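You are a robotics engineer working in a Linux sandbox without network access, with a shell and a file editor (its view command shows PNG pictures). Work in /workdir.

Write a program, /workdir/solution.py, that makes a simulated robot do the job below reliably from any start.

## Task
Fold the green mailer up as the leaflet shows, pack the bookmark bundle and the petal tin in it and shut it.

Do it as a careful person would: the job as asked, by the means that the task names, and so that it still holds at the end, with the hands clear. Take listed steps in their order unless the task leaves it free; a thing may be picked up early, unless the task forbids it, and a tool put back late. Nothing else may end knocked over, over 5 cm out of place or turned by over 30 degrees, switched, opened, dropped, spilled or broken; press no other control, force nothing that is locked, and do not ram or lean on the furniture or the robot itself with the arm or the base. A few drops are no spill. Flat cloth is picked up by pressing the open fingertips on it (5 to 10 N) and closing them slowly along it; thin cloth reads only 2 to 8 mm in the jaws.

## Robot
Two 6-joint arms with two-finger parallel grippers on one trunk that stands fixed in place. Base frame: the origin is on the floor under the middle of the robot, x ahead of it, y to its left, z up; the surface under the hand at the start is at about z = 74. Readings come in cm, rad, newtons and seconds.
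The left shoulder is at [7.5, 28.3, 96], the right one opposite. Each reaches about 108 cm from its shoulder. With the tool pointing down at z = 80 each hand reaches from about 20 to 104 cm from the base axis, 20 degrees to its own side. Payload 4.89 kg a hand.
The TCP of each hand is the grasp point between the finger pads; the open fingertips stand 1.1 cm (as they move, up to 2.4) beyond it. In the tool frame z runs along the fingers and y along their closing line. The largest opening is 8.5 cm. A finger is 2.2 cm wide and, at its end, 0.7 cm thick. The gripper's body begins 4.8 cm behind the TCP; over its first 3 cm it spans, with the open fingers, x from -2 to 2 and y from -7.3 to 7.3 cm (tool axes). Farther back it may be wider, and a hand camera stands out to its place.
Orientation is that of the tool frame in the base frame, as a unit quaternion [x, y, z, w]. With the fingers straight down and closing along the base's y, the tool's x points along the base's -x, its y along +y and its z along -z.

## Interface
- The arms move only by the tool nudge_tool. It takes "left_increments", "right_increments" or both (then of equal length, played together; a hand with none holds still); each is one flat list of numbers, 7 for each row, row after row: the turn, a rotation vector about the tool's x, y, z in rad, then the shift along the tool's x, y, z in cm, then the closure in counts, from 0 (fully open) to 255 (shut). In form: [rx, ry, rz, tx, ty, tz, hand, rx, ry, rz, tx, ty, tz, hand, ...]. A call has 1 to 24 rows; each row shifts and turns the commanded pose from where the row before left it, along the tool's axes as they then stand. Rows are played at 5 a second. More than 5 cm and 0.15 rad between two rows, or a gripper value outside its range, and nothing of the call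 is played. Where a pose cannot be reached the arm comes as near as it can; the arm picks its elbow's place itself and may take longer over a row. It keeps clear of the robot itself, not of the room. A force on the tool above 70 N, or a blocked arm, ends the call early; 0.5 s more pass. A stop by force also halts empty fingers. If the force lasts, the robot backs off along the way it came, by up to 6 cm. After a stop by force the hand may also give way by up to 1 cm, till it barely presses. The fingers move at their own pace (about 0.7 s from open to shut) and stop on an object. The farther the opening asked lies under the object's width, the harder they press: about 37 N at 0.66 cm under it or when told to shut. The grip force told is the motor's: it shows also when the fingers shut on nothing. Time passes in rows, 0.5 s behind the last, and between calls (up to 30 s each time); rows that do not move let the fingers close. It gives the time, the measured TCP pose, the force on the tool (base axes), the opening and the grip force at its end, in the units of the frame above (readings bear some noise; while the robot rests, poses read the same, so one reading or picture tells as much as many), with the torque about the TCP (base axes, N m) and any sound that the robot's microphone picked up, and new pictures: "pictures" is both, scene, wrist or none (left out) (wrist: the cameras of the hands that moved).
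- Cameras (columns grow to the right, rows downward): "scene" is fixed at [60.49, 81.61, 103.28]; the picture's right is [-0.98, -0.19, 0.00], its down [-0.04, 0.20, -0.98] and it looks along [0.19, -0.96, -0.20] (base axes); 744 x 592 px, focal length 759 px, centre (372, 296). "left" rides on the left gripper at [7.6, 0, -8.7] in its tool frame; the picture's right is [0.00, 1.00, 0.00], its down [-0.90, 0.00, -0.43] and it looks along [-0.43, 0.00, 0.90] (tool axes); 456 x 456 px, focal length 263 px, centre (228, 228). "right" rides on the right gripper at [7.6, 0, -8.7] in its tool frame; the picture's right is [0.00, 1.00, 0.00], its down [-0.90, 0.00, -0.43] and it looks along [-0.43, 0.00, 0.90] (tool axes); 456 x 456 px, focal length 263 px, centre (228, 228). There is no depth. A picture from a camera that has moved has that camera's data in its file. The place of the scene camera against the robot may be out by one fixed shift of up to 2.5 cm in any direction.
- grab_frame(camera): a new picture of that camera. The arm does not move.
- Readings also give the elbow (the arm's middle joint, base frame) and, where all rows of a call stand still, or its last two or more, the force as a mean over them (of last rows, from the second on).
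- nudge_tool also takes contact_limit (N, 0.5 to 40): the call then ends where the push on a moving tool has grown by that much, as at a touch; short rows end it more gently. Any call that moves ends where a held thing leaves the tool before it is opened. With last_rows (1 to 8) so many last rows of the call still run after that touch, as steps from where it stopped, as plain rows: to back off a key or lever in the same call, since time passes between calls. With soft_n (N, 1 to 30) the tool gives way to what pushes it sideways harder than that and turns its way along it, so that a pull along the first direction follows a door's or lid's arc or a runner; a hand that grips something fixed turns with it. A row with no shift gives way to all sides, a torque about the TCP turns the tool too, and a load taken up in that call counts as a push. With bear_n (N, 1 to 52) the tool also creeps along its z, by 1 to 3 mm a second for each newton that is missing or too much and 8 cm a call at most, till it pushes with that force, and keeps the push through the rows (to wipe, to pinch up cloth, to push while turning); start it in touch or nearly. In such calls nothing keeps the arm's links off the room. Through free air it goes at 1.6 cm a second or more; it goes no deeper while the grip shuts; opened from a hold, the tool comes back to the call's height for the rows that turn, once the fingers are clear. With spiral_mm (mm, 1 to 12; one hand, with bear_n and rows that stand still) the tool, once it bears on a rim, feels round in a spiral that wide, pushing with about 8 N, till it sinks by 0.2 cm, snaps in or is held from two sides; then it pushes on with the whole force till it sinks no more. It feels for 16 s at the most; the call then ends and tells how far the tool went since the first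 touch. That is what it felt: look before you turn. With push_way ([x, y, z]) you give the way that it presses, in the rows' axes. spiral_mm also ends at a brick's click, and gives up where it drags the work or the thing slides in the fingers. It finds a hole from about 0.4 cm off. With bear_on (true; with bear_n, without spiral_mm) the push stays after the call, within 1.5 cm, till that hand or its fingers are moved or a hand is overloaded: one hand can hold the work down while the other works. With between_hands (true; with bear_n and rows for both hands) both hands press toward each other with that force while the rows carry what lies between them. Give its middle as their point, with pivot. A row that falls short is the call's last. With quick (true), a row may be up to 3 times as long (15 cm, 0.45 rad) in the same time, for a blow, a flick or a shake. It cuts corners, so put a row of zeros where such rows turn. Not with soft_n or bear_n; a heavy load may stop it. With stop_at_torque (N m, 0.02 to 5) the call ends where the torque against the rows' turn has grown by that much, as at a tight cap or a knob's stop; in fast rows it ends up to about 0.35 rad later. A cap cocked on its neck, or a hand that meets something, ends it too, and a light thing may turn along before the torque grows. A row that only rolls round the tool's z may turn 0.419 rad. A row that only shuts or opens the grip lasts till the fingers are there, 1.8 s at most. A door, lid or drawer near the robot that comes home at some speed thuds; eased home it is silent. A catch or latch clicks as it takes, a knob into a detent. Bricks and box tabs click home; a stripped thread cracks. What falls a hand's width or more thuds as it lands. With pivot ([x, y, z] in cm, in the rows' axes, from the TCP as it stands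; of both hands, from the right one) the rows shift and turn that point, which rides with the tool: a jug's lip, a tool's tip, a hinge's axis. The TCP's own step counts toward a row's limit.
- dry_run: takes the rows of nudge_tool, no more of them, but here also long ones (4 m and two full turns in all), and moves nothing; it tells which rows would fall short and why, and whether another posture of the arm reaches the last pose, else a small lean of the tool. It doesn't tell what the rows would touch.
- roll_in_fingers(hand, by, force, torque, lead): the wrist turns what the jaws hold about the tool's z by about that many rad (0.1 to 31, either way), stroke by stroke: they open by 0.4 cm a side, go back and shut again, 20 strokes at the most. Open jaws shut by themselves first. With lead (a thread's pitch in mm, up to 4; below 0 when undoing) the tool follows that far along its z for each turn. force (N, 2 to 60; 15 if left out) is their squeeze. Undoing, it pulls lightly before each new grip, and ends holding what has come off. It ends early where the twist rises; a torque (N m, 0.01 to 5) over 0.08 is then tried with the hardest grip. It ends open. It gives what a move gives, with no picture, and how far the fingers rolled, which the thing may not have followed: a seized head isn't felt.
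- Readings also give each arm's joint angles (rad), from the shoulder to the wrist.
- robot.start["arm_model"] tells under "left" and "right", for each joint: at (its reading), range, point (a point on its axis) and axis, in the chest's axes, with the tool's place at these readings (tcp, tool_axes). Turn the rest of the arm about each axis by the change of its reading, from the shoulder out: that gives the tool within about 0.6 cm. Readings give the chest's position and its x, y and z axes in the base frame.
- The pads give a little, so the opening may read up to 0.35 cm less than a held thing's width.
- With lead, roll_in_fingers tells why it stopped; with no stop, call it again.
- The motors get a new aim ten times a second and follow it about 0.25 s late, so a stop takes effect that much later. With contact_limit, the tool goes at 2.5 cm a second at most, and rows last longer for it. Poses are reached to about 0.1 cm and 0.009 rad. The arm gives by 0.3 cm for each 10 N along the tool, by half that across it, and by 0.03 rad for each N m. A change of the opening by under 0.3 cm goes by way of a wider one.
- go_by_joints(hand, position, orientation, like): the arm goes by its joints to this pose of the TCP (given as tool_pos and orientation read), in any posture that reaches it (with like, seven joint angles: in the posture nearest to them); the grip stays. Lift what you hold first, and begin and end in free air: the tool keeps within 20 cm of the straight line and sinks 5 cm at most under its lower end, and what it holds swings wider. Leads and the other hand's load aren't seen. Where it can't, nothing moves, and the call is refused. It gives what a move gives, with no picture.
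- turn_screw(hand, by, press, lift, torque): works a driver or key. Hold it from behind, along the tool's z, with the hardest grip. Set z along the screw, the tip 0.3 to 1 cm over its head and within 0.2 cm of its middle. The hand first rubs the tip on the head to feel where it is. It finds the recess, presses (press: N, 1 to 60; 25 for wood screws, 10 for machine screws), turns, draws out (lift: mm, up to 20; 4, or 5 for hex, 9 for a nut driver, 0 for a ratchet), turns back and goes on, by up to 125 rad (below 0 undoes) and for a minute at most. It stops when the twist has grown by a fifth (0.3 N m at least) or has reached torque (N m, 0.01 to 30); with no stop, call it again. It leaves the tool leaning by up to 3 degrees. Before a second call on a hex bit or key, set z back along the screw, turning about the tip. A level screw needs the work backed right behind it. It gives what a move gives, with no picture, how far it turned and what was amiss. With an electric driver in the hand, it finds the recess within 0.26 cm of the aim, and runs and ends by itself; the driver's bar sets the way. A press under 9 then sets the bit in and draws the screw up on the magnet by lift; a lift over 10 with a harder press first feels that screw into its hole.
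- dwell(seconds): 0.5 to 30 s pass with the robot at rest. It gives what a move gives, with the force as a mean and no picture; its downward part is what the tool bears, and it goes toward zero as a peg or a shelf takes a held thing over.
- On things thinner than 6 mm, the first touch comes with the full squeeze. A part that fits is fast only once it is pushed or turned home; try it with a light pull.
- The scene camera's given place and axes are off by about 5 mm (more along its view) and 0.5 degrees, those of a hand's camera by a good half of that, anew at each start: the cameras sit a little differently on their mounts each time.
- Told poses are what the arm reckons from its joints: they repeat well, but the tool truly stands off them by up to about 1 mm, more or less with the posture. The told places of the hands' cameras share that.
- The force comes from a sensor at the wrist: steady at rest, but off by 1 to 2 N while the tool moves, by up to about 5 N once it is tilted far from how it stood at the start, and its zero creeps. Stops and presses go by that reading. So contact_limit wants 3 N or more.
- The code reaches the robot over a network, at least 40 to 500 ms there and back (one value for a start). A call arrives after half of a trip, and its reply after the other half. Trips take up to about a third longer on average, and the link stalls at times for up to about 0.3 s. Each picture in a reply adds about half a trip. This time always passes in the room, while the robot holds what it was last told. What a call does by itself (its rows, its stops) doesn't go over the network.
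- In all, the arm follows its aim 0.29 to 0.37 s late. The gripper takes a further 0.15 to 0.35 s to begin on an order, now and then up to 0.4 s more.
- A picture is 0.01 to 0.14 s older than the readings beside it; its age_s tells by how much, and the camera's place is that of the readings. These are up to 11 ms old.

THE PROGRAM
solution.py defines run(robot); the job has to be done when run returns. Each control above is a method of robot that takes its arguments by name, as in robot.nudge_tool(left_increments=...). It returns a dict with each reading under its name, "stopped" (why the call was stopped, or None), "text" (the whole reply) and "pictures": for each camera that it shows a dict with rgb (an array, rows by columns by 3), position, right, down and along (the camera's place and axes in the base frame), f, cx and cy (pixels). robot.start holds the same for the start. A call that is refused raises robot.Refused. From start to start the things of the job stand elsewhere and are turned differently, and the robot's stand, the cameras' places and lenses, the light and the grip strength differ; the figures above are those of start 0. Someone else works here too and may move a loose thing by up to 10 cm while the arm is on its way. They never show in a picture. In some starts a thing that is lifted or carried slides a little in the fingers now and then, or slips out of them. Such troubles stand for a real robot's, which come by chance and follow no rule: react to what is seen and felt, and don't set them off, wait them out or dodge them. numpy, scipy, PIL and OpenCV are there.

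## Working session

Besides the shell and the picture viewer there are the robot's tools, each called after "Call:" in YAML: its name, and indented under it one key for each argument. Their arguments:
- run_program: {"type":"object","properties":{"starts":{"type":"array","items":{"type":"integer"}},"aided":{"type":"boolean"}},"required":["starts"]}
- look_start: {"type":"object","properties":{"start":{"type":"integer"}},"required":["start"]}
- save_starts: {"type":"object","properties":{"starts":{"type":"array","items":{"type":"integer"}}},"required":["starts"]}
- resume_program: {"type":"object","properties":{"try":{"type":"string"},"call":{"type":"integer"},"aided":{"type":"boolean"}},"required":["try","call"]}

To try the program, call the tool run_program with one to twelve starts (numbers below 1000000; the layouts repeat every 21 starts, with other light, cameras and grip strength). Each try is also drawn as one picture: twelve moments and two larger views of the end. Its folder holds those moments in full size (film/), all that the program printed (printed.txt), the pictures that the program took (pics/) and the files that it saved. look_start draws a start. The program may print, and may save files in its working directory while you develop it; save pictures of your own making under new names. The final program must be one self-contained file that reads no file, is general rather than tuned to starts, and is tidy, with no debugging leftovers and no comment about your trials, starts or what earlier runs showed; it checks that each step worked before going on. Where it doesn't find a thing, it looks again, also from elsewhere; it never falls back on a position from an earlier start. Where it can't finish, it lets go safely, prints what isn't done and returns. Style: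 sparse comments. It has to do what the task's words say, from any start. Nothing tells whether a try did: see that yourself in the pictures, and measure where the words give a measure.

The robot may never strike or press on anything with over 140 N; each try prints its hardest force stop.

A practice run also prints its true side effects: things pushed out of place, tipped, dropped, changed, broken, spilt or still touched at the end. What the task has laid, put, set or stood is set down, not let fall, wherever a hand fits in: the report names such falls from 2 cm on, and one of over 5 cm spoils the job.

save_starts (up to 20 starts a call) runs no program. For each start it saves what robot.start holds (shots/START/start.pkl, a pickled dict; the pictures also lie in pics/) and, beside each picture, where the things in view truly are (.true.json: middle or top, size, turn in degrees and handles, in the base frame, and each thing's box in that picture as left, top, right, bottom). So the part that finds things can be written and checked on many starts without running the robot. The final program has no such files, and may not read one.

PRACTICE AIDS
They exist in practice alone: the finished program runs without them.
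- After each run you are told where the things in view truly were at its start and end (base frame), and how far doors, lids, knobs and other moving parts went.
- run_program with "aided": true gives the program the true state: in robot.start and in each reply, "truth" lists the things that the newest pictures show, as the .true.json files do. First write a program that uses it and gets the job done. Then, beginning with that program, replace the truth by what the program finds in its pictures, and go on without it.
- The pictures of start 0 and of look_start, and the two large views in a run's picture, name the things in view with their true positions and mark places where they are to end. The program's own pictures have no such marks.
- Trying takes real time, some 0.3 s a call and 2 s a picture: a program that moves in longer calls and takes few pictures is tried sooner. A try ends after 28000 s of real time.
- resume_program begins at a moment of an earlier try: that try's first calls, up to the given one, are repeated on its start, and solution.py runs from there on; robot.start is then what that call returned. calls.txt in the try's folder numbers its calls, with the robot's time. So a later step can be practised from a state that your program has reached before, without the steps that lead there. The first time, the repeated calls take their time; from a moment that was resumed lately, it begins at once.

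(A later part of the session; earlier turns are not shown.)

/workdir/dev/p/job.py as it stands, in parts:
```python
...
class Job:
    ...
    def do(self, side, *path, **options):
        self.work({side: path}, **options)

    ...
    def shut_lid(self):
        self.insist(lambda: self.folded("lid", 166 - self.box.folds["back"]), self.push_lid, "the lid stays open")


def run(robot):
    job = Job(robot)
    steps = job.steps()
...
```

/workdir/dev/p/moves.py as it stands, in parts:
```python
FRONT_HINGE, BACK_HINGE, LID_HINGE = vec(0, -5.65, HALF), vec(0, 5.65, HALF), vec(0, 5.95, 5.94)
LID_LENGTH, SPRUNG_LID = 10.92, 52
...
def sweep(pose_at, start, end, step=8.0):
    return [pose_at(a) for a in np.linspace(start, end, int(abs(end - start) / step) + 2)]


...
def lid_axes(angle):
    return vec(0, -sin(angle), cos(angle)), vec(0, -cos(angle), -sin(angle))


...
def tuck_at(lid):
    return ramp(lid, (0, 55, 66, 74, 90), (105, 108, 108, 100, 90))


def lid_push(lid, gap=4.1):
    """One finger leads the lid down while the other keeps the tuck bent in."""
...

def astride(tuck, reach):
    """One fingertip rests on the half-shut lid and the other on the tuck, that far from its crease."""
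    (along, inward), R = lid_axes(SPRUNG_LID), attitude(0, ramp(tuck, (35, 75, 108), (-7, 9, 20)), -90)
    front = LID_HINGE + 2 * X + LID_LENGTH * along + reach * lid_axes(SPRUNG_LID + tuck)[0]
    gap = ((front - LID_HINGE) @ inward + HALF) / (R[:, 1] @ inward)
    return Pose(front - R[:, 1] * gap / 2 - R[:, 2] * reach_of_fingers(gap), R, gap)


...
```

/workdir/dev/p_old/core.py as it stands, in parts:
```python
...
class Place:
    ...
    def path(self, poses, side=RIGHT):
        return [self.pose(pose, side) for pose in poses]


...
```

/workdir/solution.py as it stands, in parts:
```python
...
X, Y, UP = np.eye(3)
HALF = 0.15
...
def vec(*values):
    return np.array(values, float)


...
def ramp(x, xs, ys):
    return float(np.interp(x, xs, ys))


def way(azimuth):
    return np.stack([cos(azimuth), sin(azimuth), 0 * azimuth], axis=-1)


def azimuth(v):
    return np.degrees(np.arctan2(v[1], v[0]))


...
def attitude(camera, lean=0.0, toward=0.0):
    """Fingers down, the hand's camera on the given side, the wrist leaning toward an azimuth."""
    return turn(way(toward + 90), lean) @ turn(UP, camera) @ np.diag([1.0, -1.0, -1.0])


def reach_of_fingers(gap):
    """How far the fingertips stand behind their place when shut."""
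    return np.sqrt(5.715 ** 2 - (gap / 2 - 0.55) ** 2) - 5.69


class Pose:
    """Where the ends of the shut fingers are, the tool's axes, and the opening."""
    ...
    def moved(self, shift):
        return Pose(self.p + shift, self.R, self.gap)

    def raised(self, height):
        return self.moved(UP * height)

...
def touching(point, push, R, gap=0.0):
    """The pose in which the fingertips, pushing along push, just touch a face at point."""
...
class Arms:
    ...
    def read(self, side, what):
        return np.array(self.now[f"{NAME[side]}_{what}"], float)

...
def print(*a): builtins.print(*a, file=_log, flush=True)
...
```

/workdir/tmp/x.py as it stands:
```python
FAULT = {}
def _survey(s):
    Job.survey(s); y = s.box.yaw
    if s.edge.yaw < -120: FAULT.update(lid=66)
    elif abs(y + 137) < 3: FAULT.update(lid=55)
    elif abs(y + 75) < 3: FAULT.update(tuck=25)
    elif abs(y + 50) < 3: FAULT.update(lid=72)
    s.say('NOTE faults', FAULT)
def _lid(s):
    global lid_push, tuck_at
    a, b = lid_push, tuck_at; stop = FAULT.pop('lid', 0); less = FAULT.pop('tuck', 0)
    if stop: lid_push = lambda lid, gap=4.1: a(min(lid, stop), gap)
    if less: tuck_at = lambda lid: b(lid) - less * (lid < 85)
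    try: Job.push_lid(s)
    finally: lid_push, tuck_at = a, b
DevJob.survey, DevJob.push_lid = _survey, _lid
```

```bash
cd /workdir; cat dev/p/dev.py; grep -n "def stands_out" -A 22 dev/p/*.py; ls runs | tail -20
```

```text
import builtins, json, sys, time, traceback
np.set_printoptions(precision=2, suppress=True, linewidth=220)
_log = open('log.txt', 'w')
def print(*a): builtins.print(*a, file=_log, flush=True)
def truth(r): return {t['name'].replace('green mailer ', '').replace('green ', ''): t for t in r.get('truth', [])}
TN = {'front': 'front wall', 'back': 'back wall', 'lid': 'lid', 'tuck': 'tuck'}
for _s in NAME:
    for _a, _b in (('front ear', 'front ear'), ('back ear', 'back ear'), ('wing', 'lid wing'), ('outer', 'outer wall'), ('top', 'wall top'), ('inner', 'inner wall')): TN[_a, _s] = NAME[_s] + ' ' + _b
def ab(n): return n[0].upper() if isinstance(n, str) else ('R' if n[1] > 0 else 'L') + ''.join(w[0] for w in n[0].split())
def true_folds(T):
    out = {}
    for k, n in TN.items():
        t = T.get(n) or (next((v for m, v in T.items() if 'tuck' in m), None) if k == 'tuck' else None)
        if t and 'now' in t: out[k] = t['now']
    m = T.get('mailer')
    if m and 'back' not in out and m['tilt'] < 3:
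        seen = [k for k in ('lid', ('back ear', 1), ('back ear', -1), ('wing', 1), ('wing', -1)) if TN[k] in T and (k == 'lid' or k[0] != 'wing' or 'lid' in out)]
        def miss(B):
            fr = Mailer(*m['centre'][:2], m['yaw'], out | {'back': B}).frames()
            return sum(np.sum((fr[k][0] @ (PANELS[k].corners.min(0) + PANELS[k].corners.max(0)) / 2 + fr[k][1] - T[TN[k]]['centre']) ** 2) for k in seen)
        if seen and any(T[TN[k]]['centre'][2] > 75 for k in seen): out['back'] = min(np.arange(40, 100, 1.), key=miss)
    return out
def angles(T):
    m = T.get('mailer'); s = ''
    if m: s = 'M %.1f %.1f %.1f %d t%s | ' % (m['centre'][0], m['centre'][1], m['centre'][2] - 74.1, m['yaw'], m['tilt'])
    return s + ' '.join('%s=%.0f' % (ab(k), a) for k, a in true_folds(T).items() if abs(a) >= 2.5 and not (k[0] in ('outer', 'top', 'inner', 'front ear', 'back ear', 'wing') and abs(a - 90) < 3))
class Spy:
    def __init__(s, robot, n=0): s.r = robot; s.n = n; s.start = robot.start; s.Refused = robot.Refused; s.T = truth(robot.start); s.shots = []
    def __getattr__(s, k):
        f = getattr(s.r, k)
        def g(**kw):
            s.n += 1; r = f(**kw)
            odd = [l for l in r['text'].split('\n') if l and not l.startswith(('left_', 'right_', 'chest', 'time_s', 'left joints', 'right joints')) and 'commanded pose now lies' not in l and not l.startswith('stops so far')]
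            if odd and k not in ('grab_frame', 'dry_run'): print('  #%d NOTE' % s.n, ' / '.join(odd).replace('; the commanded pose is now the measured one', '')[:200])
            if k == 'grab_frame': s.T.update(truth(r)); s.shots.append((s.n, kw['camera']))
            else: s.T = {}
            return r
        return g
def enc(v):
    if isinstance(v, np.ndarray): return {'@': 'arr', 'v': v.tolist()}
    if isinstance(v, np.generic): return v.item()
    if isinstance(v, dict): return {'@': 'dict', 'v': [[enc(a), enc(b)] for a, b in v.items()]}
    if isinstance(v, tuple): return {'@': 'tuple', 'v': [enc(a) for a in v]}
    if isinstance(v, list): return [enc(a) for a in v]
    if isinstance(v, (Place, Pose, Thing)): return {'@': type(v).__name__, 'v': enc(v.__dict__)}
    return v
def dec(v):
    if isinstance(v, list): return [dec(a) for a in v]
    if not isinstance(v, dict): return v
    k, v = v['@'], v['v']
    if k == 'arr': return np.array(v)
    if k == 'dict': return {dec(a): dec(b) for a, b in v}
    if k == 'tuple': return tuple(dec(v))
    o = object.__new__(globals()[k]); o.__dict__.update(dec(v)); return o
OPT = dict(trace=(), snap=(), fix=False, until=99)
class DevJob(Job):
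    def say(s, *a): print('#%d %.0fs' % (s.arms.robot.n, s.arms.now['time_s']), *a)
    def where(s):
        f = sys._getframe(2)
        while f.f_code.co_name in ('work', 'do', 'press', '<dictcomp>', '<listcomp>', 'grab_front', 'drop_front', 'look', 'grab_wall', 'drop_wall', '<lambda>'): f = f.f_back
        return f.f_code.co_name, f.f_lineno - f.f_code.co_firstlineno
    def snap(s):
        r = s.arms.robot; return angles(truth(r.grab_frame(camera='scene')))
    def work(s, paths, **o):
        name, line = s.where()
        try: Job.work(s, paths, **o)
        finally:
            if name in OPT['trace'] or name in OPT['snap']:
                a = s.arms; t = ' '.join('%s%s F%s%s' % (NAME[h][0], '*' * (h in paths), np.round(s.box.M.T @ a.force(h)).astype(int), ' g%.2f' % a.gap(h) if a.gap(h) > .01 else '') for h in NAME)
                s.say(name, line, t, s.snap() if name in OPT['snap'] else '')
    def compare(s, tag):
        T = s.arms.robot.T; m = T.get('mailer'); b = s.box
        if not m: return s.say(tag, 'est %.1f %.1f %.0f' % (*b.o[:2], b.yaw), ' '.join('%s=%.0f' % (ab(k), a) for k, a in b.folds.items() if abs(a) > 4))
        e = b.M.T @ (b.o - m['centre']); F = true_folds(T); dy = wrap(b.yaw - m['yaw'])
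        s.say(tag, angles(T), '| err %.2f %.2f %.1f' % (e[0], e[1], dy), ' '.join('%s%+.0f' % (ab(k), b.folds[k] - a) for k, a in F.items() if abs(b.folds[k] - a) > 2.5))
        if OPT['fix']:
            if np.hypot(*e[:2]) > .25 or abs(dy) > 1.6: s.box = b.moved_to(Place(*m['centre'][:2], m['yaw'])); s.say('FIXED')
            s.box = s.box.folded(F)
    def look(s, *a, **k):
        name, line = s.where(); n = len(s.arms.robot.shots); before = s.box
        try: return Job.look(s, *a, **k)
        finally:
            json.dump(enc(dict(before=before, args=list(a), after=s.box, shots=s.arms.robot.shots[n:], mounts=s.mounts, truth=s.arms.robot.T, name=name)), open('look_%03d.json' % s.arms.robot.n, 'w'))
            s.compare('look ' + name)
    def let_go(s):
        e = sys.exc_info()[1]; s.say('SETBACK', e, '<'.join('%s:%d' % (f.f_code.co_name, n - f.f_code.co_firstlineno) for f, n in list(traceback.walk_tb(e.__traceback__))[::-1] if f.f_code.co_name not in ('move', 'work', 'do', '<lambda>', 'insist')) if e else '', 'g %.2f %.2f' % (s.arms.gap(1), s.arms.gap(-1))); Job.let_go(s)
    def draw_near(s, *a): s.say('draw_near', *a[1:]); Job.draw_near(s, *a)
    def look_at_blank(s): Job.look_at_blank(s); f, OPT['fix'] = OPT['fix'], False; s.compare('blank'); OPT['fix'] = f
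    def slide_blank(s):
        Job.slide_blank(s); b = s.box; s.say('cage', *[(b.local(a.p)[:2].round(), int(a.R[2, 2] > -.9)) for a in s.arms.aim.values()], 'to', b.o[:2], round(b.yaw))
    def calibrate(s):
        if OPT.get('nocal'): return
        T = s.arms.robot.T; Job.calibrate(s); s.arms.robot.T = T; s.compare('calibrated')
    def spot(s, thing, *a):
        r = Job.spot(s, thing, *a); t = s.arms.robot.T.get(thing.name); p = thing.place
        s.say('spot', thing.name[-6:], p.o[:2], '%.0f' % p.yaw, 'err %s %.0f' % (p.o[:2] - t['centre'][:2], 0 if thing.round else wrap(p.yaw - t['yaw'])) if t else '')
        return r
def run(robot):
    ck = globals().get('CK'); job = DevJob(Spy(robot, ck['n'] if ck else 0)); first = 0
    if ck:
        d = dec(ck['state']); job.arms.aim = d.pop('aim'); job.arms.clicks = d.pop('clicks', 0); job.__dict__.update(d); first = ck['step']
    steps = job.steps()
    try:
        for i in range(first, min(len(steps), OPT['until'])):
            steps[i][1](); job.say('DONE', i, steps[i][0][:24], 'cpu %.0f' % time.process_time())
            json.dump(dict(n=job.arms.robot.n, step=i + 1, state=enc({**{k: v for k, v in job.__dict__.items() if k != 'arms'}, 'aim': job.arms.aim, 'clicks': job.arms.clicks})), open('ck_%d.json' % (i + 1), 'w'))
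    except Exception as e:
        job.say('TROUBLE', repr(e), ' < '.join('%s:%d' % (f.name, f.lineno) for f in traceback.extract_tb(e.__traceback__)[::-1]))
dev/p/find.py:163:def stands_out(mailer, views):
dev/p/find.py-164-    """Whether green is seen above the mailer, where nothing of it should be."""
dev/p/find.py-165-    above = mailer.point(grid(np.arange(-7, 8), np.arange(-6, 7), 13)).reshape(-1, 3)
dev/p/find.py-166-    green = [view.at(view.green, above[~hidden(mailer.frames(), view.eye, above, True)]) > GREEN for view in views]
dev/p/find.py-167-    return np.concatenate(green).sum() > 30
051_start63
051_start70
051_start76
051_start91
052_start46
053_start46
054_start46
055_start46
056_start46
057_start46
058_start46
059_start46
060_start105
060_start107
060_start109
060_start110
060_start112
060_start113
060_start118
060_start120
```

```bash
cd /workdir/dev; cp -r p p_060; python3 - <<'E'
import re
p='p/moves.py'; s=open(p).read()
i=s.index('def astride(')
s=s[:i]+'''def astride(tuck):
    """One fingertip rests on the half-shut lid and the other on its tuck."""
    along, inward = lid_axes(SPRUNG_LID)
    crease = LID_HINGE + 2 * X + LID_LENGTH * along
    front = crease + ramp(tuck, (60, 108), (4.3, 3.45)) * lid_axes(SPRUNG_LID + tuck)[0]
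    span = crease - 3 * along - HALF * inward - front
    R, gap = attitude(0, azimuth(span[1:]), -90), np.linalg.norm(span)
    return Pose(front + span / 2 - R[:, 2] * reach_of_fingers(gap), R, gap)


def tuck_rebend():
    """Bends the tuck in once more, on a lid that has sprung back half way."""
    return [astride(30).moved(vec(0, 3, 5)), astride(30), *sweep(astride, 30, tuck_at(SPRUNG_LID), 6)]


def lid_press():
    return touching(vec(0, -3.8, 6.1), -UP, attitude(0))
'''
open(p,'w').write(s)
p='p/job.py'; s=open(p).read()
s=s.replace('''self.push_lid, "the lid stays open")
''','''self.push_lid, "the lid stays open")
        self.do(self.near, lid_press().raised(14), lid_press().raised(4))
        self.do(self.near, lid_press(), lid_press(), speed=2.5, contact_limit=12)
        self.do(self.near, lid_press().raised(14))
''')
open(p,'w').write(s)
E
./mk final; python3 - <<'E'
import sys; sys.path.insert(0,'/workdir')
from solution import *
for t in (30,45,60,75,90,108):
    a=astride(t); print(t, a.p.round(2), round(a.gap,2), np.degrees(np.arctan2(-a.R[1,2],-a.R[2,2])).round(1))
a=lid_push(52); print(a.p.round(2), a.gap, np.degrees(np.arctan2(-a.R[1,2],-a.R[2,2])).round(1))
print(lid_press().p)
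E
python3 mock.py 0 99 0 7 13 | grep -v -E ' card [01]\.[0-9]$|push_front|push_back:(7|8|9|10|11)|r low|blank|carry|draw|square_walls' | head -20
```

```text
30 [ 2.   -3.83 11.32] 7.11 19.1
45 [ 2.   -3.69 10.8 ] 6.83 10.2
60 [ 2.   -3.43 10.36] 6.44 1.0
75 [ 2.   -2.98 10.13] 5.72 -7.0
90 [ 2.   -2.51 10.02] 4.94 -14.6
108 [ 2.   -1.96 10.04] 3.94 -22.6
[ 2.   -2.   10.02] 4.1 -20.1
[ 0.         -3.8         6.04847299]
layout 0 calls 231 time 610
  call 96 travel:6<views_of_box:2<look:4<pull:10<tow:14<square_up:1<roll_first:1<roll_sides:2 l+r hands 2.8
layout 7 calls 249 time 685
  call 181 travel:6<spot:6<pick:3<pack:6 r WALL -62.5
  call 182 pick:12<pack:6 r WALL -62.4
  call 183 pick:13<pack:6 r WALL -62.1
  call 184 pick:14<pack:6 r WALL -62.1
layout 13 calls 233 time 614
```

```bash
cd /workdir/dev; EXTRA=tmp/x.py ./mk ""; tail -5 ../solution.py
```

```text
    if stop: lid_push = lambda lid, gap=4.1: a(min(lid, stop), gap)
    if less: tuck_at = lambda lid: b(lid) - less * (lid < 85)
    try: Job.push_lid(s)
    finally: lid_push, tuck_at = a, b
DevJob.survey, DevJob.push_lid = _survey, _lid
```

Call:
run_program:
  starts: [126,130,131,139,133,134]
  aided: true

```text
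start 126: the program ran to its end; ended at 809 s after 269 calls; force stops 0; side effects: none; picture: runs/061_start126/film.png
truly, at the start (base frame, cm): green mailer middle [78.6, 5.5, 74.1], turned -137.0 degrees; bookmark bundle middle [74.5, 26.2, 74.8], turned -166.0 degrees; green mailer inside top [78.8, 5.2, 74.3], turned -137.0 degrees; petal tin middle [86.8, -25.1, 74.9], turned -115.0 degrees; green mailer right lid wing middle [82.5, -14.1, 74.1], turned to 0.0 degrees (shut 90.0, open 0.0); green mailer right back ear middle [75.8, -8.5, 74.1], turned to 0.0 degrees (shut 90.0, open 0.0); green mailer right inner wall middle [64.8, -7.2, 74.1], turned to 0.0 degrees (shut 90.0, open 0.0); green mailer right wall top middle [67.2, -5.0, 74.1], turned to 0.0 degrees (shut 90.0, open 0.0); green mailer right outer wall middle [69.5, -2.8, 74.1], turned to -0.0 degrees (shut 90.0, open 0.0); green mailer tuck flap middle [95.5, -12.9, 74.1], turned to -0.0 degrees (shut 90.0, open 0.0); green mailer lid middle [90.0, -7.0, 74.1], turned to -0.0 degrees (shut 90.0, open 0.0); green mailer back wall middle [84.4, -0.9, 74.1], turned to -0.0 degrees (shut 90.0, open 0.0); green mailer front wall middle [72.8, 11.7, 74.1], turned to 0.0 degrees (shut 90.0, open 0.0); green mailer right front ear middle [64.4, 3.9, 74.1], turned to -0.0 degrees (shut 90.0, open 0.0); green mailer left front ear middle [81.3, 19.4, 74.1], turned to -0.0 degrees (shut 90.0, open 0.0)
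truly, at the end (base frame, cm): green mailer middle [70.3, 6.3, 74.1], turned -92.0 degrees; bookmark bundle middle [70.5, 6.3, 75.1], turned 89.0 degrees; green mailer lid middle [71.0, 6.2, 80.1], turned to 93.6 degrees (shut 90.0, open 0.0); green mailer tuck flap middle [65.2, 6.4, 77.8], turned to 84.5 degrees (shut 90.0, open 0.0); green mailer right wall top middle [70.1, -2.8, 80.0], turned to 89.2 degrees (shut 90.0, open 0.0); green mailer left wall top middle [70.6, 15.3, 79.9], turned to 91.4 degrees (shut 90.0, open 0.0); green mailer front wall middle [64.5, 6.4, 77.0], turned to 86.4 degrees (shut 90.0, open 0.0); green mailer right lid wing middle [70.6, -2.0, 78.0], turned to 89.8 degrees (shut 90.0, open 0.0); green mailer left lid wing middle [71.1, 14.4, 78.0], turned to 90.7 degrees (shut 90.0, open 0.0); green mailer right front ear middle [66.7, -2.7, 77.1], turned to 89.5 degrees (shut 90.0, open 0.0); green mailer right inner wall middle [70.1, -2.4, 77.1], turned to 90.0 degrees (shut 90.0, open 0.0); green mailer left front ear middle [67.2, 15.4, 77.1], turned to 89.5 degrees (shut 90.0, open 0.0); green mailer left inner wall middle [70.5, 14.9, 77.1], turned to 87.8 degrees (shut 90.0, open 0.0); green mailer back wall middle [76.2, 6.1, 77.1], turned to 84.3 degrees (shut 90.0, open 0.0); green mailer right outer wall middle [70.0, -3.1, 77.1], turned to 89.5 degrees (shut 90.0, open 0.0); green mailer left outer wall middle [70.6, 15.6, 77.1], turned to 89.5 degrees (shut 90.0, open 0.0)
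truly, parts that move: green mailer right lid wing turns from 90 (shut) to 0 (open) degrees: 0 at the start, 0 to 171.2 on the way, 89.8 at the end; green mailer right back ear turns from 90 (shut) to 0 (open) degrees: 0 at the start, -1.6 to 160.3 on the way, 89.4 at the end; green mailer right inner wall turns from 90 (shut) to 0 (open) degrees: 0 at the start, 0 to 109.9 on the way, 90 at the end; green mailer right wall top turns from 90 (shut) to 0 (open) degrees: 0 at the start, 0 to 98.2 on the way, 89.2 at the end; green mailer right outer wall turns from 90 (shut) to 0 (open) degrees: -0 at the start, -0 to 90.4 on the way, 89.5 at the end; green mailer tuck flap turns from 90 (shut) to 0 (open) degrees: -0 at the start, -0 to 121.7 on the way, 84.5 at the end; green mailer lid turns from 90 (shut) to 0 (open) degrees: -0 at the start, -5.5 to 96 on the way, 93.6 at the end; green mailer back wall turns from 90 (shut) to 0 (open) degrees: -0 at the start, -0.1 to 135.4 on the way, 84.3 at the end

start 130: the program ran to its end; ended at 693 s after 258 calls; force stops 0; side effects: none; picture: runs/061_start130/film.png
truly, at the start (base frame, cm): green mailer middle [71.0, -3.9, 74.1], turned -75.0 degrees; bookmark bundle middle [91.1, 27.3, 74.8], turned -129.0 degrees; green mailer inside top [71.4, -3.8, 74.3], turned -75.0 degrees; petal tin middle [95.1, -18.8, 74.9], turned -4.0 degrees; green mailer right front ear middle [65.9, -17.2, 74.1], turned to -0.0 degrees (shut 90.0, open 0.0); green mailer right inner wall middle [75.9, -21.9, 74.1], turned to 0.0 degrees (shut 90.0, open 0.0); green mailer right wall top middle [75.0, -18.9, 74.1], turned to 0.0 degrees (shut 90.0, open 0.0); green mailer right outer wall middle [74.2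, -15.8, 74.1], turned to -0.0 degrees (shut 90.0, open 0.0); green mailer front wall middle [62.7, -6.2, 74.1], turned to 0.0 degrees (shut 90.0, open 0.0); green mailer right back ear middle [82.1, -12.8, 74.1], turned to 0.0 degrees (shut 90.0, open 0.0)
truly, at the end (base frame, cm): green mailer middle [68.8, 7.4, 74.1], turned -89.0 degrees; green mailer lid middle [69.6, 7.4, 79.8], turned to 96.7 degrees (shut 90.0, open 0.0); green mailer right wall top middle [69.0, -1.7, 80.0], turned to 88.4 degrees (shut 90.0, open 0.0); green mailer left wall top middle [68.7, 16.4, 80.0], turned to 89.7 degrees (shut 90.0, open 0.0); green mailer tuck flap middle [63.8, 7.3, 77.2], turned to 81.8 degrees (shut 90.0, open 0.0); green mailer front wall middle [63.0, 7.3, 77.0], turned to 86.9 degrees (shut 90.0, open 0.0); green mailer right lid wing middle [69.6, -0.9, 77.7], turned to 89.1 degrees (shut 90.0, open 0.0); green mailer left lid wing middle [69.4, 15.6, 77.7], turned to 89.2 degrees (shut 90.0, open 0.0); green mailer right front ear middle [65.7, -1.7, 77.0], turned to 89.5 degrees (shut 90.0, open 0.0); green mailer left front ear middle [65.4, 16.3, 77.0], turned to 89.5 degrees (shut 90.0, open 0.0); green mailer right inner wall middle [69.0, -1.3, 77.1], turned to 90.9 degrees (shut 90.0, open 0.0); green mailer left inner wall middle [68.7, 16.0, 77.1], turned to 89.6 degrees (shut 90.0, open 0.0); green mailer back wall middle [74.8, 7.4, 77.1], turned to 84.1 degrees (shut 90.0, open 0.0); green mailer right outer wall middle [69.0, -2.0, 77.1], turned to 89.5 degrees (shut 90.0, open 0.0); green mailer left outer wall middle [68.7, 16.7, 77.1], turned to 89.5 degrees (shut 90.0, open 0.0)
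truly, parts that move: green mailer right front ear turns from 90 (shut) to 0 (open) degrees: -0 at the start, -2.4 to 160.8 on the way, 89.5 at the end; green mailer right inner wall turns from 90 (shut) to 0 (open) degrees: 0 at the start, 0 to 108.6 on the way, 90.9 at the end; green mailer right wall top turns from 90 (shut) to 0 (open) degrees: 0 at the start, 0 to 93.4 on the way, 88.4 at the end; green mailer right outer wall turns from 90 (shut) to 0 (open) degrees: -0 at the start, -0 to 90.5 on the way, 89.5 at the end; green mailer front wall turns from 90 (shut) to 0 (open) degrees: 0 at the start, 0 to 135.7 on the way, 86.9 at the end; green mailer right back ear turns from 90 (shut) to 0 (open) degrees: 0 at the start, -2.6 to 162.7 on the way, 89.4 at the end; green mailer left lid wing turns from 90 (shut) to 0 (open) degrees: 0 at the start, 0 to 171.8 on the way, 89.2 at the end; green mailer left back ear turns from 90 (shut) to 0 (open) degrees: 0 at the start, -2.6 to 160.6 on the way, 89.4 at the end

start 131: the program ran to its end; ended at 767 s after 275 calls; force stops 0; side effects: none; picture: runs/061_start131/film.png
truly, at the start (base frame, cm): green mailer middle [70.3, 6.1, 74.1], turned -74.0 degrees; bookmark bundle middle [74.0, 38.2, 74.8], turned 67.0 degrees; green mailer inside top [70.7, 6.2, 74.3], turned -74.0 degrees; petal tin middle [73.2, -31.2, 74.9], turned 110.0 degrees; green mailer right front ear middle [65.4, -7.3, 74.1], turned to -0.0 degrees (shut 90.0, open 0.0); green mailer right inner wall middle [75.4, -11.9, 74.1], turned to 0.0 degrees (shut 90.0, open 0.0); green mailer right wall top middle [74.6, -8.8, 74.1], turned to 0.0 degrees (shut 90.0, open 0.0); green mailer right outer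 wall middle [73.7, -5.7, 74.1], turned to -0.0 degrees (shut 90.0, open 0.0); green mailer left inner wall middle [65.2, 24.0, 74.1], turned to 0.0 degrees (shut 90.0, open 0.0); green mailer front wall middle [62.1, 3.8, 74.1], turned to 0.0 degrees (shut 90.0, open 0.0); green mailer left wall top middle [66.1, 21.0, 74.1], turned to 0.0 degrees (shut 90.0, open 0.0); green mailer right back ear middle [81.6, -2.7, 74.1], turned to 0.0 degrees (shut 90.0, open 0.0); green mailer left outer wall middle [67.0, 17.9, 74.1], turned to -0.0 degrees (shut 90.0, open 0.0); green mailer left back ear middle [75.3, 19.4, 74.1], turned to 0.0 degrees (shut 90.0, open 0.0); green mailer left front ear middle [59.1, 14.8, 74.1], turned to -0.0 degrees (shut 90.0, open 0.0); green mailer left lid wing middle [83.9, 20.7, 74.1], turned to 0.0 degrees (shut 90.0, open 0.0)
truly, at the end (base frame, cm): green mailer middle [69.1, 5.6, 74.1], turned -93.0 degrees; green mailer lid middle [69.8, 5.6, 79.9], turned to 95.7 degrees (shut 90.0, open 0.0); green mailer left wall top middle [69.6, 14.6, 79.9], turned to 91.5 degrees (shut 90.0, open 0.0); green mailer tuck flap middle [64.0, 5.9, 77.4], turned to 82.5 degrees (shut 90.0, open 0.0); green mailer right wall top middle [68.5, -3.4, 80.0], turned to 90.3 degrees (shut 90.0, open 0.0); green mailer front wall middle [63.2, 6.0, 77.0], turned to 84.5 degrees (shut 90.0, open 0.0); green mailer left lid wing middle [70.2, 13.8, 77.8], turned to 89.3 degrees (shut 90.0, open 0.0); green mailer right lid wing middle [69.2, -2.7, 77.8], turned to 88.9 degrees (shut 90.0, open 0.0); green mailer left front ear middle [66.2, 14.8, 77.1], turned to 89.4 degrees (shut 90.0, open 0.0); green mailer right front ear middle [65.1, -3.2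, 77.1], turned to 89.4 degrees (shut 90.0, open 0.0); green mailer left inner wall middle [69.6, 14.2, 77.1], turned to 87.8 degrees (shut 90.0, open 0.0); green mailer right inner wall middle [68.6, -3.0, 77.1], turned to 89.0 degrees (shut 90.0, open 0.0); green mailer back wall middle [75.0, 5.3, 77.1], turned to 84.4 degrees (shut 90.0, open 0.0); green mailer left outer wall middle [69.6, 15.0, 77.1], turned to 89.5 degrees (shut 90.0, open 0.0); green mailer right outer wall middle [68.5, -3.7, 77.1], turned to 89.5 degrees (shut 90.0, open 0.0)
truly, parts that move: green mailer right front ear turns from 90 (shut) to 0 (open) degrees: -0 at the start, -2.1 to 166.9 on the way, 89.4 at the end; green mailer right inner wall turns from 90 (shut) to 0 (open) degrees: 0 at the start, 0 to 108.7 on the way, 89 at the end; green mailer right wall top turns from 90 (shut) to 0 (open) degrees: 0 at the start, 0 to 98.1 on the way, 90.3 at the end; green mailer right outer wall turns from 90 (shut) to 0 (open) degrees: -0 at the start, -0 to 90.4 on the way, 89.5 at the end; green mailer left inner wall turns from 90 (shut) to 0 (open) degrees: 0 at the start, 0 to 108.6 on the way, 87.8 at the end; green mailer front wall turns from 90 (shut) to 0 (open) degrees: 0 at the start, 0 to 135.5 on the way, 84.5 at the end; green mailer left wall top turns from 90 (shut) to 0 (open) degrees: 0 at the start, 0 to 98.3 on the way, 91.5 at the end; green mailer right back ear turns from 90 (shut) to 0 (open) degrees: 0 at the start, -2.6 to 163.6 on the way, 89.4 at the end

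start 139: the program ran to its end; ended at 709 s after 274 calls; force stops 1, the hardest at 70 N; side effects: none; picture: runs/061_start139/film.png
truly, at the start (base frame, cm): green mailer middle [76.0, -11.6, 74.1], turned -50.0 degrees; bookmark bundle middle [73.3, 18.9, 74.8], turned 1.0 degrees; green mailer inside top [76.3, -11.4, 74.3], turned -50.0 degrees; petal tin middle [72.4, -46.0, 74.9], turned -90.0 degrees; green mailer left inner wall middle [64.1, 2.7, 74.1], turned to 0.0 degrees (shut 90.0, open 0.0); green mailer right front ear middle [76.9, -25.8, 74.1], turned to -0.0 degrees (shut 90.0, open 0.0); green mailer left wall top middle [66.1, 0.3, 74.1], turned to 0.0 degrees (shut 90.0, open 0.0); green mailer left outer wall middle [68.2, -2.2, 74.1], turned to -0.0 degrees (shut 90.0, open 0.0); green mailer left front ear middle [62.2, -8.2, 74.1], turned to -0.0 degrees (shut 90.0, open 0.0); green mailer front wall middle [69.5, -17.1, 74.1], turned to 0.0 degrees (shut 90.0, open 0.0); green mailer left back ear middle [75.1, 2.6, 74.1], turned to 0.0 degrees (shut 90.0, open 0.0); green mailer right wall top middle [85.9, -23.5, 74.1], turned to 0.0 degrees (shut 90.0, open 0.0); green mailer right inner wall middle [87.9, -26.0, 74.1], turned to 0.0 degrees (shut 90.0, open 0.0); green mailer right outer wall middle [83.8, -21.0, 74.1], turned to -0.0 degrees (shut 90.0, open 0.0); green mailer left lid wing middle [82.5, 7.2, 74.1], turned to 0.0 degrees (shut 90.0, open 0.0); green mailer back wall middle [82.6, -6.1, 74.1], turned to -0.0 degrees (shut 90.0, open 0.0)
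truly, at the end (base frame, cm): green mailer middle [69.6, 6.4, 74.1], turned -88.0 degrees; bookmark bundle middle [69.8, 6.8, 75.1], turned -87.0 degrees; green mailer lid middle [70.1, 6.5, 80.0], turned to 93.0 degrees (shut 90.0, open 0.0); green mailer left wall top middle [69.2, 15.5, 79.9], turned to 91.7 degrees (shut 90.0, open 0.0); green mailer tuck flap middle [64.5, 6.2, 77.5], turned to 85.6 degrees (shut 90.0, open 0.0); green mailer right wall top middle [70.0, -2.6, 79.9], turned to 90.6 degrees (shut 90.0, open 0.0); green mailer front wall middle [63.8, 6.2, 77.0], turned to 86.4 degrees (shut 90.0, open 0.0); green mailer left lid wing middle [69.7, 14.7, 77.9], turned to 88.8 degrees (shut 90.0, open 0.0); green mailer right lid wing middle [70.4, -1.8, 77.9], turned to 88.8 degrees (shut 90.0, open 0.0); green mailer left front ear middle [65.9, 15.3, 77.1], turned to 89.5 degrees (shut 90.0, open 0.0); green mailer left inner wall middle [69.3, 15.1, 77.1], turned to 87.6 degrees (shut 90.0, open 0.0); green mailer right front ear middle [66.7, -2.7, 77.1], turned to 89.5 degrees (shut 90.0, open 0.0); green mailer back wall middle [75.4, 6.7, 77.1], turned to 86.5 degrees (shut 90.0, open 0.0); green mailer right inner wall middle [70.0, -2.2, 77.1], turned to 88.7 degrees (shut 90.0, open 0.0); green mailer left outer wall middle [69.2, 15.8, 77.1], turned to 89.5 degrees (shut 90.0, open 0.0); green mailer right outer wall middle [70.0, -2.9, 77.1], turned to 89.5 degrees (shut 90.0, open 0.0)
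truly, parts that move: green mailer left inner wall turns from 90 (shut) to 0 (open) degrees: 0 at the start, 0 to 109 on the way, 87.6 at the end; green mailer right front ear turns from 90 (shut) to 0 (open) degrees: -0 at the start, -2.7 to 162.8 on the way, 89.5 at the end; green mailer left wall top turns from 90 (shut) to 0 (open) degrees: 0 at the start, 0 to 98.1 on the way, 91.7 at the end; green mailer left outer wall turns from 90 (shut) to 0 (open) degrees: -0 at the start, -0 to 90.3 on the way, 89.5 at the end; green mailer left front ear turns from 90 (shut) to 0 (open) degrees: -0 at the start, -2.7 to 164.2 on the way, 89.5 at the end; green mailer front wall turns from 90 (shut) to 0 (open) degrees: 0 at the start, 0 to 135.9 on the way, 86.4 at the end; green mailer left back ear turns from 90 (shut) to 0 (open) degrees: 0 at the start, -2 to 161.4 on the way, 89.5 at the end; green mailer right wall top turns from 90 (shut) to 0 (open) degrees: 0 at the start, 0 to 98.3 on the way, 90.6 at the end

start 133: the program ran to its end; ended at 833 s after 284 calls; force stops 0; side effects: none; picture: runs/061_start133/film.png
truly, at the start (base frame, cm): green mailer middle [68.3, -41.4, 74.1], turned -98.0 degrees; bookmark bundle middle [95.6, -26.6, 74.8], turned 56.0 degrees; green mailer inside top [68.7, -41.4, 74.3], turned -98.0 degrees; petal tin middle [41.5, -60.0, 74.9], turned -129.0 degrees; green mailer right front ear middle [58.4, -51.6, 74.1], turned to -0.0 degrees (shut 90.0, open 0.0); green mailer front wall middle [59.8, -40.2, 74.1], turned to 0.0 degrees (shut 90.0, open 0.0); green mailer right wall top middle [66.1, -56.7, 74.1], turned to 0.0 degrees (shut 90.0, open 0.0); green mailer right outer wall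 middle [66.6, -53.5, 74.1], turned to -0.0 degrees (shut 90.0, open 0.0); green mailer right inner wall middle [65.7, -59.9, 74.1], turned to 0.0 degrees (shut 90.0, open 0.0); green mailer left front ear middle [61.5, -28.9, 74.1], turned to -0.0 degrees (shut 90.0, open 0.0); green mailer left inner wall middle [70.8, -22.9, 74.1], turned to 0.0 degrees (shut 90.0, open 0.0); green mailer left wall top middle [70.4, -26.0, 74.1], turned to 0.0 degrees (shut 90.0, open 0.0); green mailer right back ear middle [75.0, -53.9, 74.1], turned to 0.0 degrees (shut 90.0, open 0.0); green mailer left outer wall middle [69.9, -29.3, 74.1], turned to -0.0 degrees (shut 90.0, open 0.0); green mailer back wall middle [76.8, -42.6, 74.1], turned to -0.0 degrees (shut 90.0, open 0.0)
truly, at the end (base frame, cm): green mailer middle [69.7, -31.4, 74.1], turned -82.0 degrees; green mailer lid middle [70.5, -31.3, 79.9], turned to 95.9 degrees (shut 90.0, open 0.0); green mailer right wall top middle [71.1, -40.3, 80.0], turned to 90.1 degrees (shut 90.0, open 0.0); green mailer tuck flap middle [64.7, -32.1, 77.3], turned to 82.4 degrees (shut 90.0, open 0.0); green mailer left wall top middle [68.4, -22.5, 79.9], turned to 90.6 degrees (shut 90.0, open 0.0); green mailer front wall middle [63.9, -32.2, 77.0], turned to 85.1 degrees (shut 90.0, open 0.0); green mailer right lid wing middle [71.6, -39.4, 77.8], turned to 88.9 degrees (shut 90.0, open 0.0); green mailer left lid wing middle [69.2, -23.1, 77.8], turned to 88.9 degrees (shut 90.0, open 0.0); green mailer right front ear middle [67.7, -40.8, 77.1], turned to 89.4 degrees (shut 90.0, open 0.0); green mailer left front ear middle [65.1, -23.0, 77.1], turned to 89.4 degrees (shut 90.0, open 0.0); green mailer right inner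 wall middle [71.0, -39.9, 77.1], turned to 89.2 degrees (shut 90.0, open 0.0); green mailer left inner wall middle [68.5, -22.8, 77.1], turned to 88.7 degrees (shut 90.0, open 0.0); green mailer back wall middle [75.6, -30.5, 77.1], turned to 84.4 degrees (shut 90.0, open 0.0); green mailer right outer wall middle [71.1, -40.6, 77.1], turned to 89.5 degrees (shut 90.0, open 0.0); green mailer left outer wall middle [68.4, -22.1, 77.1], turned to 89.5 degrees (shut 90.0, open 0.0); green mailer left back ear middle [71.8, -22.0, 77.1], turned to 89.4 degrees (shut 90.0, open 0.0)
truly, parts that move: green mailer right front ear turns from 90 (shut) to 0 (open) degrees: -0 at the start, -2.3 to 164.1 on the way, 89.4 at the end; green mailer front wall turns from 90 (shut) to 0 (open) degrees: 0 at the start, 0 to 135.6 on the way, 85.1 at the end; green mailer right wall top turns from 90 (shut) to 0 (open) degrees: 0 at the start, 0 to 98 on the way, 90.1 at the end; green mailer right outer wall turns from 90 (shut) to 0 (open) degrees: -0 at the start, -0 to 90.4 on the way, 89.5 at the end; green mailer right inner wall turns from 90 (shut) to 0 (open) degrees: 0 at the start, 0 to 109.4 on the way, 89.2 at the end; green mailer left front ear turns from 90 (shut) to 0 (open) degrees: -0 at the start, -2.3 to 166 on the way, 89.4 at the end; green mailer left inner wall turns from 90 (shut) to 0 (open) degrees: 0 at the start, 0 to 109.6 on the way, 88.7 at the end; green mailer left wall top turns from 90 (shut) to 0 (open) degrees: 0 at the start, -0.1 to 96.5 on the way, 90.6 at the end

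start 134: the program ran to its end; ended at 644 s after 236 calls; force stops 0; side effects: none; picture: runs/061_start134/film.png
truly, at the start (base frame, cm): green mailer middle [73.6, -9.5, 74.1], turned -124.0 degrees; bookmark bundle middle [81.2, 25.7, 74.8], turned -36.0 degrees; green mailer inside top [73.9, -9.7, 74.3], turned -124.0 degrees; petal tin middle [67.9, -37.8, 74.9], turned 56.0 degrees; green mailer right inner wall middle [63.3, -25.0, 74.1], turned to 0.0 degrees (shut 90.0, open 0.0); green mailer right wall top middle [65.0, -22.4, 74.1], turned to 0.0 degrees (shut 90.0, open 0.0); green mailer right outer wall middle [66.8, -19.7, 74.1], turned to -0.0 degrees (shut 90.0, open 0.0); green mailer right back ear middle [74.2, -23.7, 74.1], turned to 0.0 degrees (shut 90.0, open 0.0); green mailer left front ear middle [72.9, 4.8, 74.1], turned to -0.0 degrees (shut 90.0, open 0.0); green mailer right lid wing middle [82.1, -27.5, 74.1], turned to 0.0 degrees (shut 90.0, open 0.0); green mailer right front ear middle [60.2, -14.4, 74.1], turned to -0.0 degrees (shut 90.0, open 0.0); green mailer left inner wall middle [83.9, 6.1, 74.1], turned to 0.0 degrees (shut 90.0, open 0.0); green mailer left wall top middle [82.1, 3.4, 74.1], turned to 0.0 degrees (shut 90.0, open 0.0); green mailer left outer wall middle [80.3, 0.7, 74.1], turned to -0.0 degrees (shut 90.0, open 0.0); green mailer front wall middle [66.5, -4.8, 74.1], turned to 0.0 degrees (shut 90.0, open 0.0); green mailer back wall middle [80.7, -14.2, 74.1], turned to -0.0 degrees (shut 90.0, open 0.0)
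truly, at the end (base frame, cm): green mailer middle [68.2, 7.7, 74.1], turned -88.0 degrees; green mailer lid middle [68.6, 7.7, 80.0], turned to 91.8 degrees (shut 90.0, open 0.0); green mailer tuck flap middle [63.0, 7.5, 77.5], turned to 87.1 degrees (shut 90.0, open 0.0); green mailer left wall top middle [67.9, 16.7, 80.0], turned to 87.2 degrees (shut 90.0, open 0.0); green mailer right wall top middle [68.5, -1.4, 80.0], turned to 87.6 degrees (shut 90.0, open 0.0); green mailer front wall middle [62.4, 7.5, 77.0], turned to 87.7 degrees (shut 90.0, open 0.0); green mailer left lid wing middle [68.2, 15.9, 77.9], turned to 89.1 degrees (shut 90.0, open 0.0); green mailer right lid wing middle [68.7, -0.6, 77.9], turned to 88.9 degrees (shut 90.0, open 0.0); green mailer left front ear middle [64.7, 16.6, 77.0], turned to 89.5 degrees (shut 90.0, open 0.0); green mailer left inner wall middle [67.9, 16.3, 77.1], turned to 92.1 degrees (shut 90.0, open 0.0); green mailer right front ear middle [65.2, -1.4, 77.0], turned to 89.5 degrees (shut 90.0, open 0.0); green mailer right inner wall middle [68.5, -1.0, 77.1], turned to 91.7 degrees (shut 90.0, open 0.0); green mailer back wall middle [74.0, 7.8, 77.1], turned to 87.6 degrees (shut 90.0, open 0.0); green mailer left outer wall middle [67.9, 17.0, 77.1], turned to 89.5 degrees (shut 90.0, open 0.0); green mailer right outer wall middle [68.5, -1.7, 77.1], turned to 89.5 degrees (shut 90.0, open 0.0)
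truly, parts that move: green mailer right inner wall turns from 90 (shut) to 0 (open) degrees: 0 at the start, 0 to 105.8 on the way, 91.7 at the end; green mailer right wall top turns from 90 (shut) to 0 (open) degrees: 0 at the start, 0 to 98.2 on the way, 87.6 at the end; green mailer right outer wall turns from 90 (shut) to 0 (open) degrees: -0 at the start, -0 to 90.4 on the way, 89.5 at the end; green mailer right back ear turns from 90 (shut) to 0 (open) degrees: 0 at the start, -2.2 to 163.2 on the way, 89.5 at the end; green mailer left front ear turns from 90 (shut) to 0 (open) degrees: -0 at the start, -3.6 to 163.6 on the way, 89.5 at the end; green mailer right lid wing turns from 90 (shut) to 0 (open) degrees: 0 at the start, 0 to 170.8 on the way, 88.9 at the end; green mailer right front ear turns from 90 (shut) to 0 (open) degrees: -0 at the start, -3.6 to 160.1 on the way, 89.5 at the end; green mailer left inner wall turns from 90 (shut) to 0 (open) degrees: 0 at the start, 0 to 108.8 on the way, 92.1 at the end
```

```bash
cd /workdir; dev/logs 061 'SETBACK|TROUBLE|faults|push_lid |force|DONE 10' 130
```

```text
== 061_start126
#3 2s NOTE faults {'lid': 55}
#236 693s push_lid M 69.7 6.2 -91 L=31 T=62 B=88 | err 0.03 0.14 0.3 L-3 T+3 B+4
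#239 704s push_lid M 69.7 6.2 -91 L=31 T=62 B=88 | err 0.04 0.14 0.3 L-3 T+3 B+4
#252 748s push_lid M 70.1 6.3 -91 L=45 T=69 B=84 | err 0.08 0.15 -0.3 L+41 T+13 Lw-20 B+4
#255 757s push_lid M 70.1 6.3 -91 L=45 T=69 B=84 | err 0.07 0.14 -0.3 T+4 Lw+4
#266 794s push_lid M 70.3 6.3 -92 L=82 T=91 B=84 | err 0.10 0.17 0.3 L+12 T-6 Lw-16 B+3
== 061_start130
#3 3s NOTE faults {'tuck': 25}
#241 634s push_lid M 68.6 7.3 -89 L=48 T=45 B=83 | err -0.15 0.07 0.5 L+45 T+40 B+17
#244 640s push_lid M 68.6 7.3 -89 L=48 T=45 B=83 | err -0.14 0.09 0.6 L-6 T+18 B+3
#255 675s push_lid M 68.8 7.4 -89 L=95 T=84 B=84 | err 0.08 0.07 0.1 Rw-13 Lw-17 B+3
== 061_start131
#3 2s NOTE faults {'tuck': 25}
#258 706s push_lid M 68.9 5.6 -93 L=50 T=43 B=84 | err -0.18 0.16 0.1 L+42 T+41 Rw+4 B+10
#261 715s push_lid M 68.9 5.6 -93 L=50 T=43 B=84 | err 0.14 0.16 0.2 L-4 T+10 Rw+5 B+3
#272 752s push_lid M 69.1 5.6 -93 L=95 T=83 B=85 | err -0.16 0.13 -0.6 L-3 Rw-17 Lw-12
== 061_start133
#12 24s NOTE faults {'lid': 66}
#267 774s push_lid M 69.5 -31.3 -82 L=36 T=60 B=87 | err -0.09 0.03 -0.3 T+3 Lw+3
#270 783s push_lid M 69.5 -31.3 -82 L=36 T=60 B=87 | err -0.09 0.00 -0.2 L-3 T+3 B+4
#281 820s push_lid M 69.7 -31.4 -82 L=96 T=83 B=84 | err 0.02 0.01 0.4 L+5 T-6 B+4
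== 061_start134
#3 2s NOTE faults {}
#233 631s push_lid M 68.2 7.7 -88 L=91 T=88 B=88 | err -0.19 0.03 -0.1 L+4 T-7
== 061_start139
#3 2s NOTE faults {'lid': 72}
 #115 NOTE stopped in row 21 (left hand): the force on the tool passed its limit at 70 N (the readings are from after the stop)
#115 264s SETBACK stopped in row 21 (left hand): the force on the tool passed its limit at 70 N (the readings are from after the s
#271 698s push_lid M 69.6 6.4 -88 L=73 T=95 B=86 | err -0.22 0.16 0.1 L+24 T-16 Lw+7 B+3
```

```bash
cd /workdir; cp -r dev/p dev/p_061; grep -n -B8 -A8 'SETBACK' runs/061_start139/log.txt | cut -c1-330; sed -n 112,118p runs/061_start139/calls.txt | cut -c1-200; grep -c . runs/061_start139/log.txt; grep -l 'force on the tool passed' runs/04[5-9]*/log.txt runs/05*/log.txt runs/06*/log.txt
```

```text
14-#68 126s calibrated M 65.2 5.9 0.1 -91 t0 |  | err -0.08 0.05 -0.2 
15-#79 149s look push_front M 65.2 5.9 0.0 -91 t0 | F=73 | err 0.11 -0.03 -0.1 
16-#79 149s DONE 3 raise the front wall cpu 14
17-#88 176s look pull M 68.3 6.3 0.1 151 t0 | F=71 | err -0.05 0.09 -0.5 Lbe+3
18-#101 213s look push_back M 68.4 6.3 0.0 151 t0 | F=57 B=64 | err 0.09 0.10 -0.9 Lbe+4
19-#101 213s DONE 4 raise the back wall cpu 26
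20-#110 243s look pull M 68.8 6.6 0.0 -89 t0 | F=57 B=60 | err 0.04 0.14 -0.7 
21-  #115 NOTE stopped in row 21 (left hand): the force on the tool passed its limit at 70 N (the readings are from after the stop)
22:#115 264s SETBACK stopped in row 21 (left hand): the force on the tool passed its limit at 70 N (the readings are from after the stop); the commanded pose is now the measured one push_ears:6 g 0.27 0.00
23-#119 270s look insist M 68.8 6.4 0.0 -87 t0 | F=73 B=60 | err 0.04 0.00 -0.6 
24-#133 318s look push_ears M 68.8 6.3 0.0 -87 t0 | F=73 Lfe=84 Lbe=83 B=57 | err -0.03 0.14 -0.5 Rw+3 Lfe+6 Lbe+5
25-#147 367s look push_ears M 69.0 6.3 0.0 -87 t0 | F=73 Rfe=84 Rbe=83 Lfe=84 Lbe=83 B=57 | err -0.03 0.09 -0.8 Lfe+6 Lbe+5
26-#147 367s DONE 5 turn the ears in cpu 49
27-#168 427s look square_walls M 69.1 6.4 0.1 -88 t0 | F=88 B=88 Rfe=84 | err -0.04 0.13 -0.2 
28-  #178 NOTE heard: click, click
29-#187 468s look roll_first M 69.5 6.4 0.0 -87 t0 | F=87 Ri=86 Lfe=85 Lbe=83 B=88 | err -0.20 0.09 -0.3 Rfe-6 Rbe-31 Ro-3 Rt-4 Ri+3 Lfe+7 Lbe+5
30-  #200 NOTE heard: click, click
112 254.6 s nudge_tool
113 257.8 s nudge_tool
114 259.3 s nudge_tool
115 264.4 s nudge_tool
116 267.2 s nudge_tool
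117 270.4 s nudge_tool
118 270.5 s grab_frame
42
runs/046_start50/log.txt
runs/047_start45/log.txt
runs/048_start43/log.txt
runs/061_start139/log.txt
```

```bash
cd /workdir; for r in 046_start50 047_start45 048_start43; do grep -h -A1 'NOTE stopped.*force on the tool passed' runs/$r/log.txt | sed 's/(the readings are from after the stop)//; s/the commanded pose is now the measured one//' | cut -c1-260; done; ls runs/061_start139 runs/061_start139/film | head -60; grep -h 'look pull' runs/05[01]*/log.txt runs/06*/log.txt | grep 'F=5[0-9] B=' | sed 's/.*| F=/F=/; s/|.*//' | sort | uniq -c
```

```text
  #170 NOTE stopped in row 5 (left hand): the force on the tool passed its limit at 75 N 
#170 456s SETBACK stopped in row 5 (left hand): the force on the tool passed its limit at 75 N ;  roll_open_sides:5 g 0.92 1.91
  #198 NOTE stopped in row 8 (left hand): the force on the tool passed its limit at 88 N  (hand on the other arm)
#198 467s TROUBLE Setback('stopped in row 8 (left hand): the force on the tool passed its limit at 88 N  (hand on the other arm); ') move:235 < travel:866 < views:884 < go:1486 < run:1459
  #20 NOTE stopped in row 5 (left hand): the force on the tool passed its limit at 70 N 
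#20 43s SETBACK stopped in row 5 (left hand): the force on the tool passed its limit at 70 N ;  slide_blank:16<slide_blank:1<bring_blank:6 g 0.00 1.23
runs/061_start139:
calls.txt
ck_1.json
ck_10.json
ck_11.json
ck_2.json
ck_3.json
ck_4.json
ck_5.json
ck_6.json
ck_7.json
ck_8.json
ck_9.json
film
film.png
log.txt
look_079.json
look_088.json
look_101.json
look_110.json
look_119.json
look_133.json
look_147.json
look_168.json
look_187.json
look_209.json
look_223.json
look_237.json
look_259.json
look_271.json
pics
printed.txt
solution.py

runs/061_start139/film:
00_0s.png
01_24s.png
02_62s.png
03_87s.png
04_115s.png
05_149s.png
06_222s.png
07_279s.png
08_354s.png
09_442s.png
10_631s.png
11_709s.png
      1 F=56 B=59 
      2 F=56 B=61 
      2 F=56 B=62 
      2 F=57 B=60 
      5 F=57 B=62 
      6 F=57 B=63 
      4 F=58 B=62 
      6 F=58 B=63 
      1 F=59 B=63 
```

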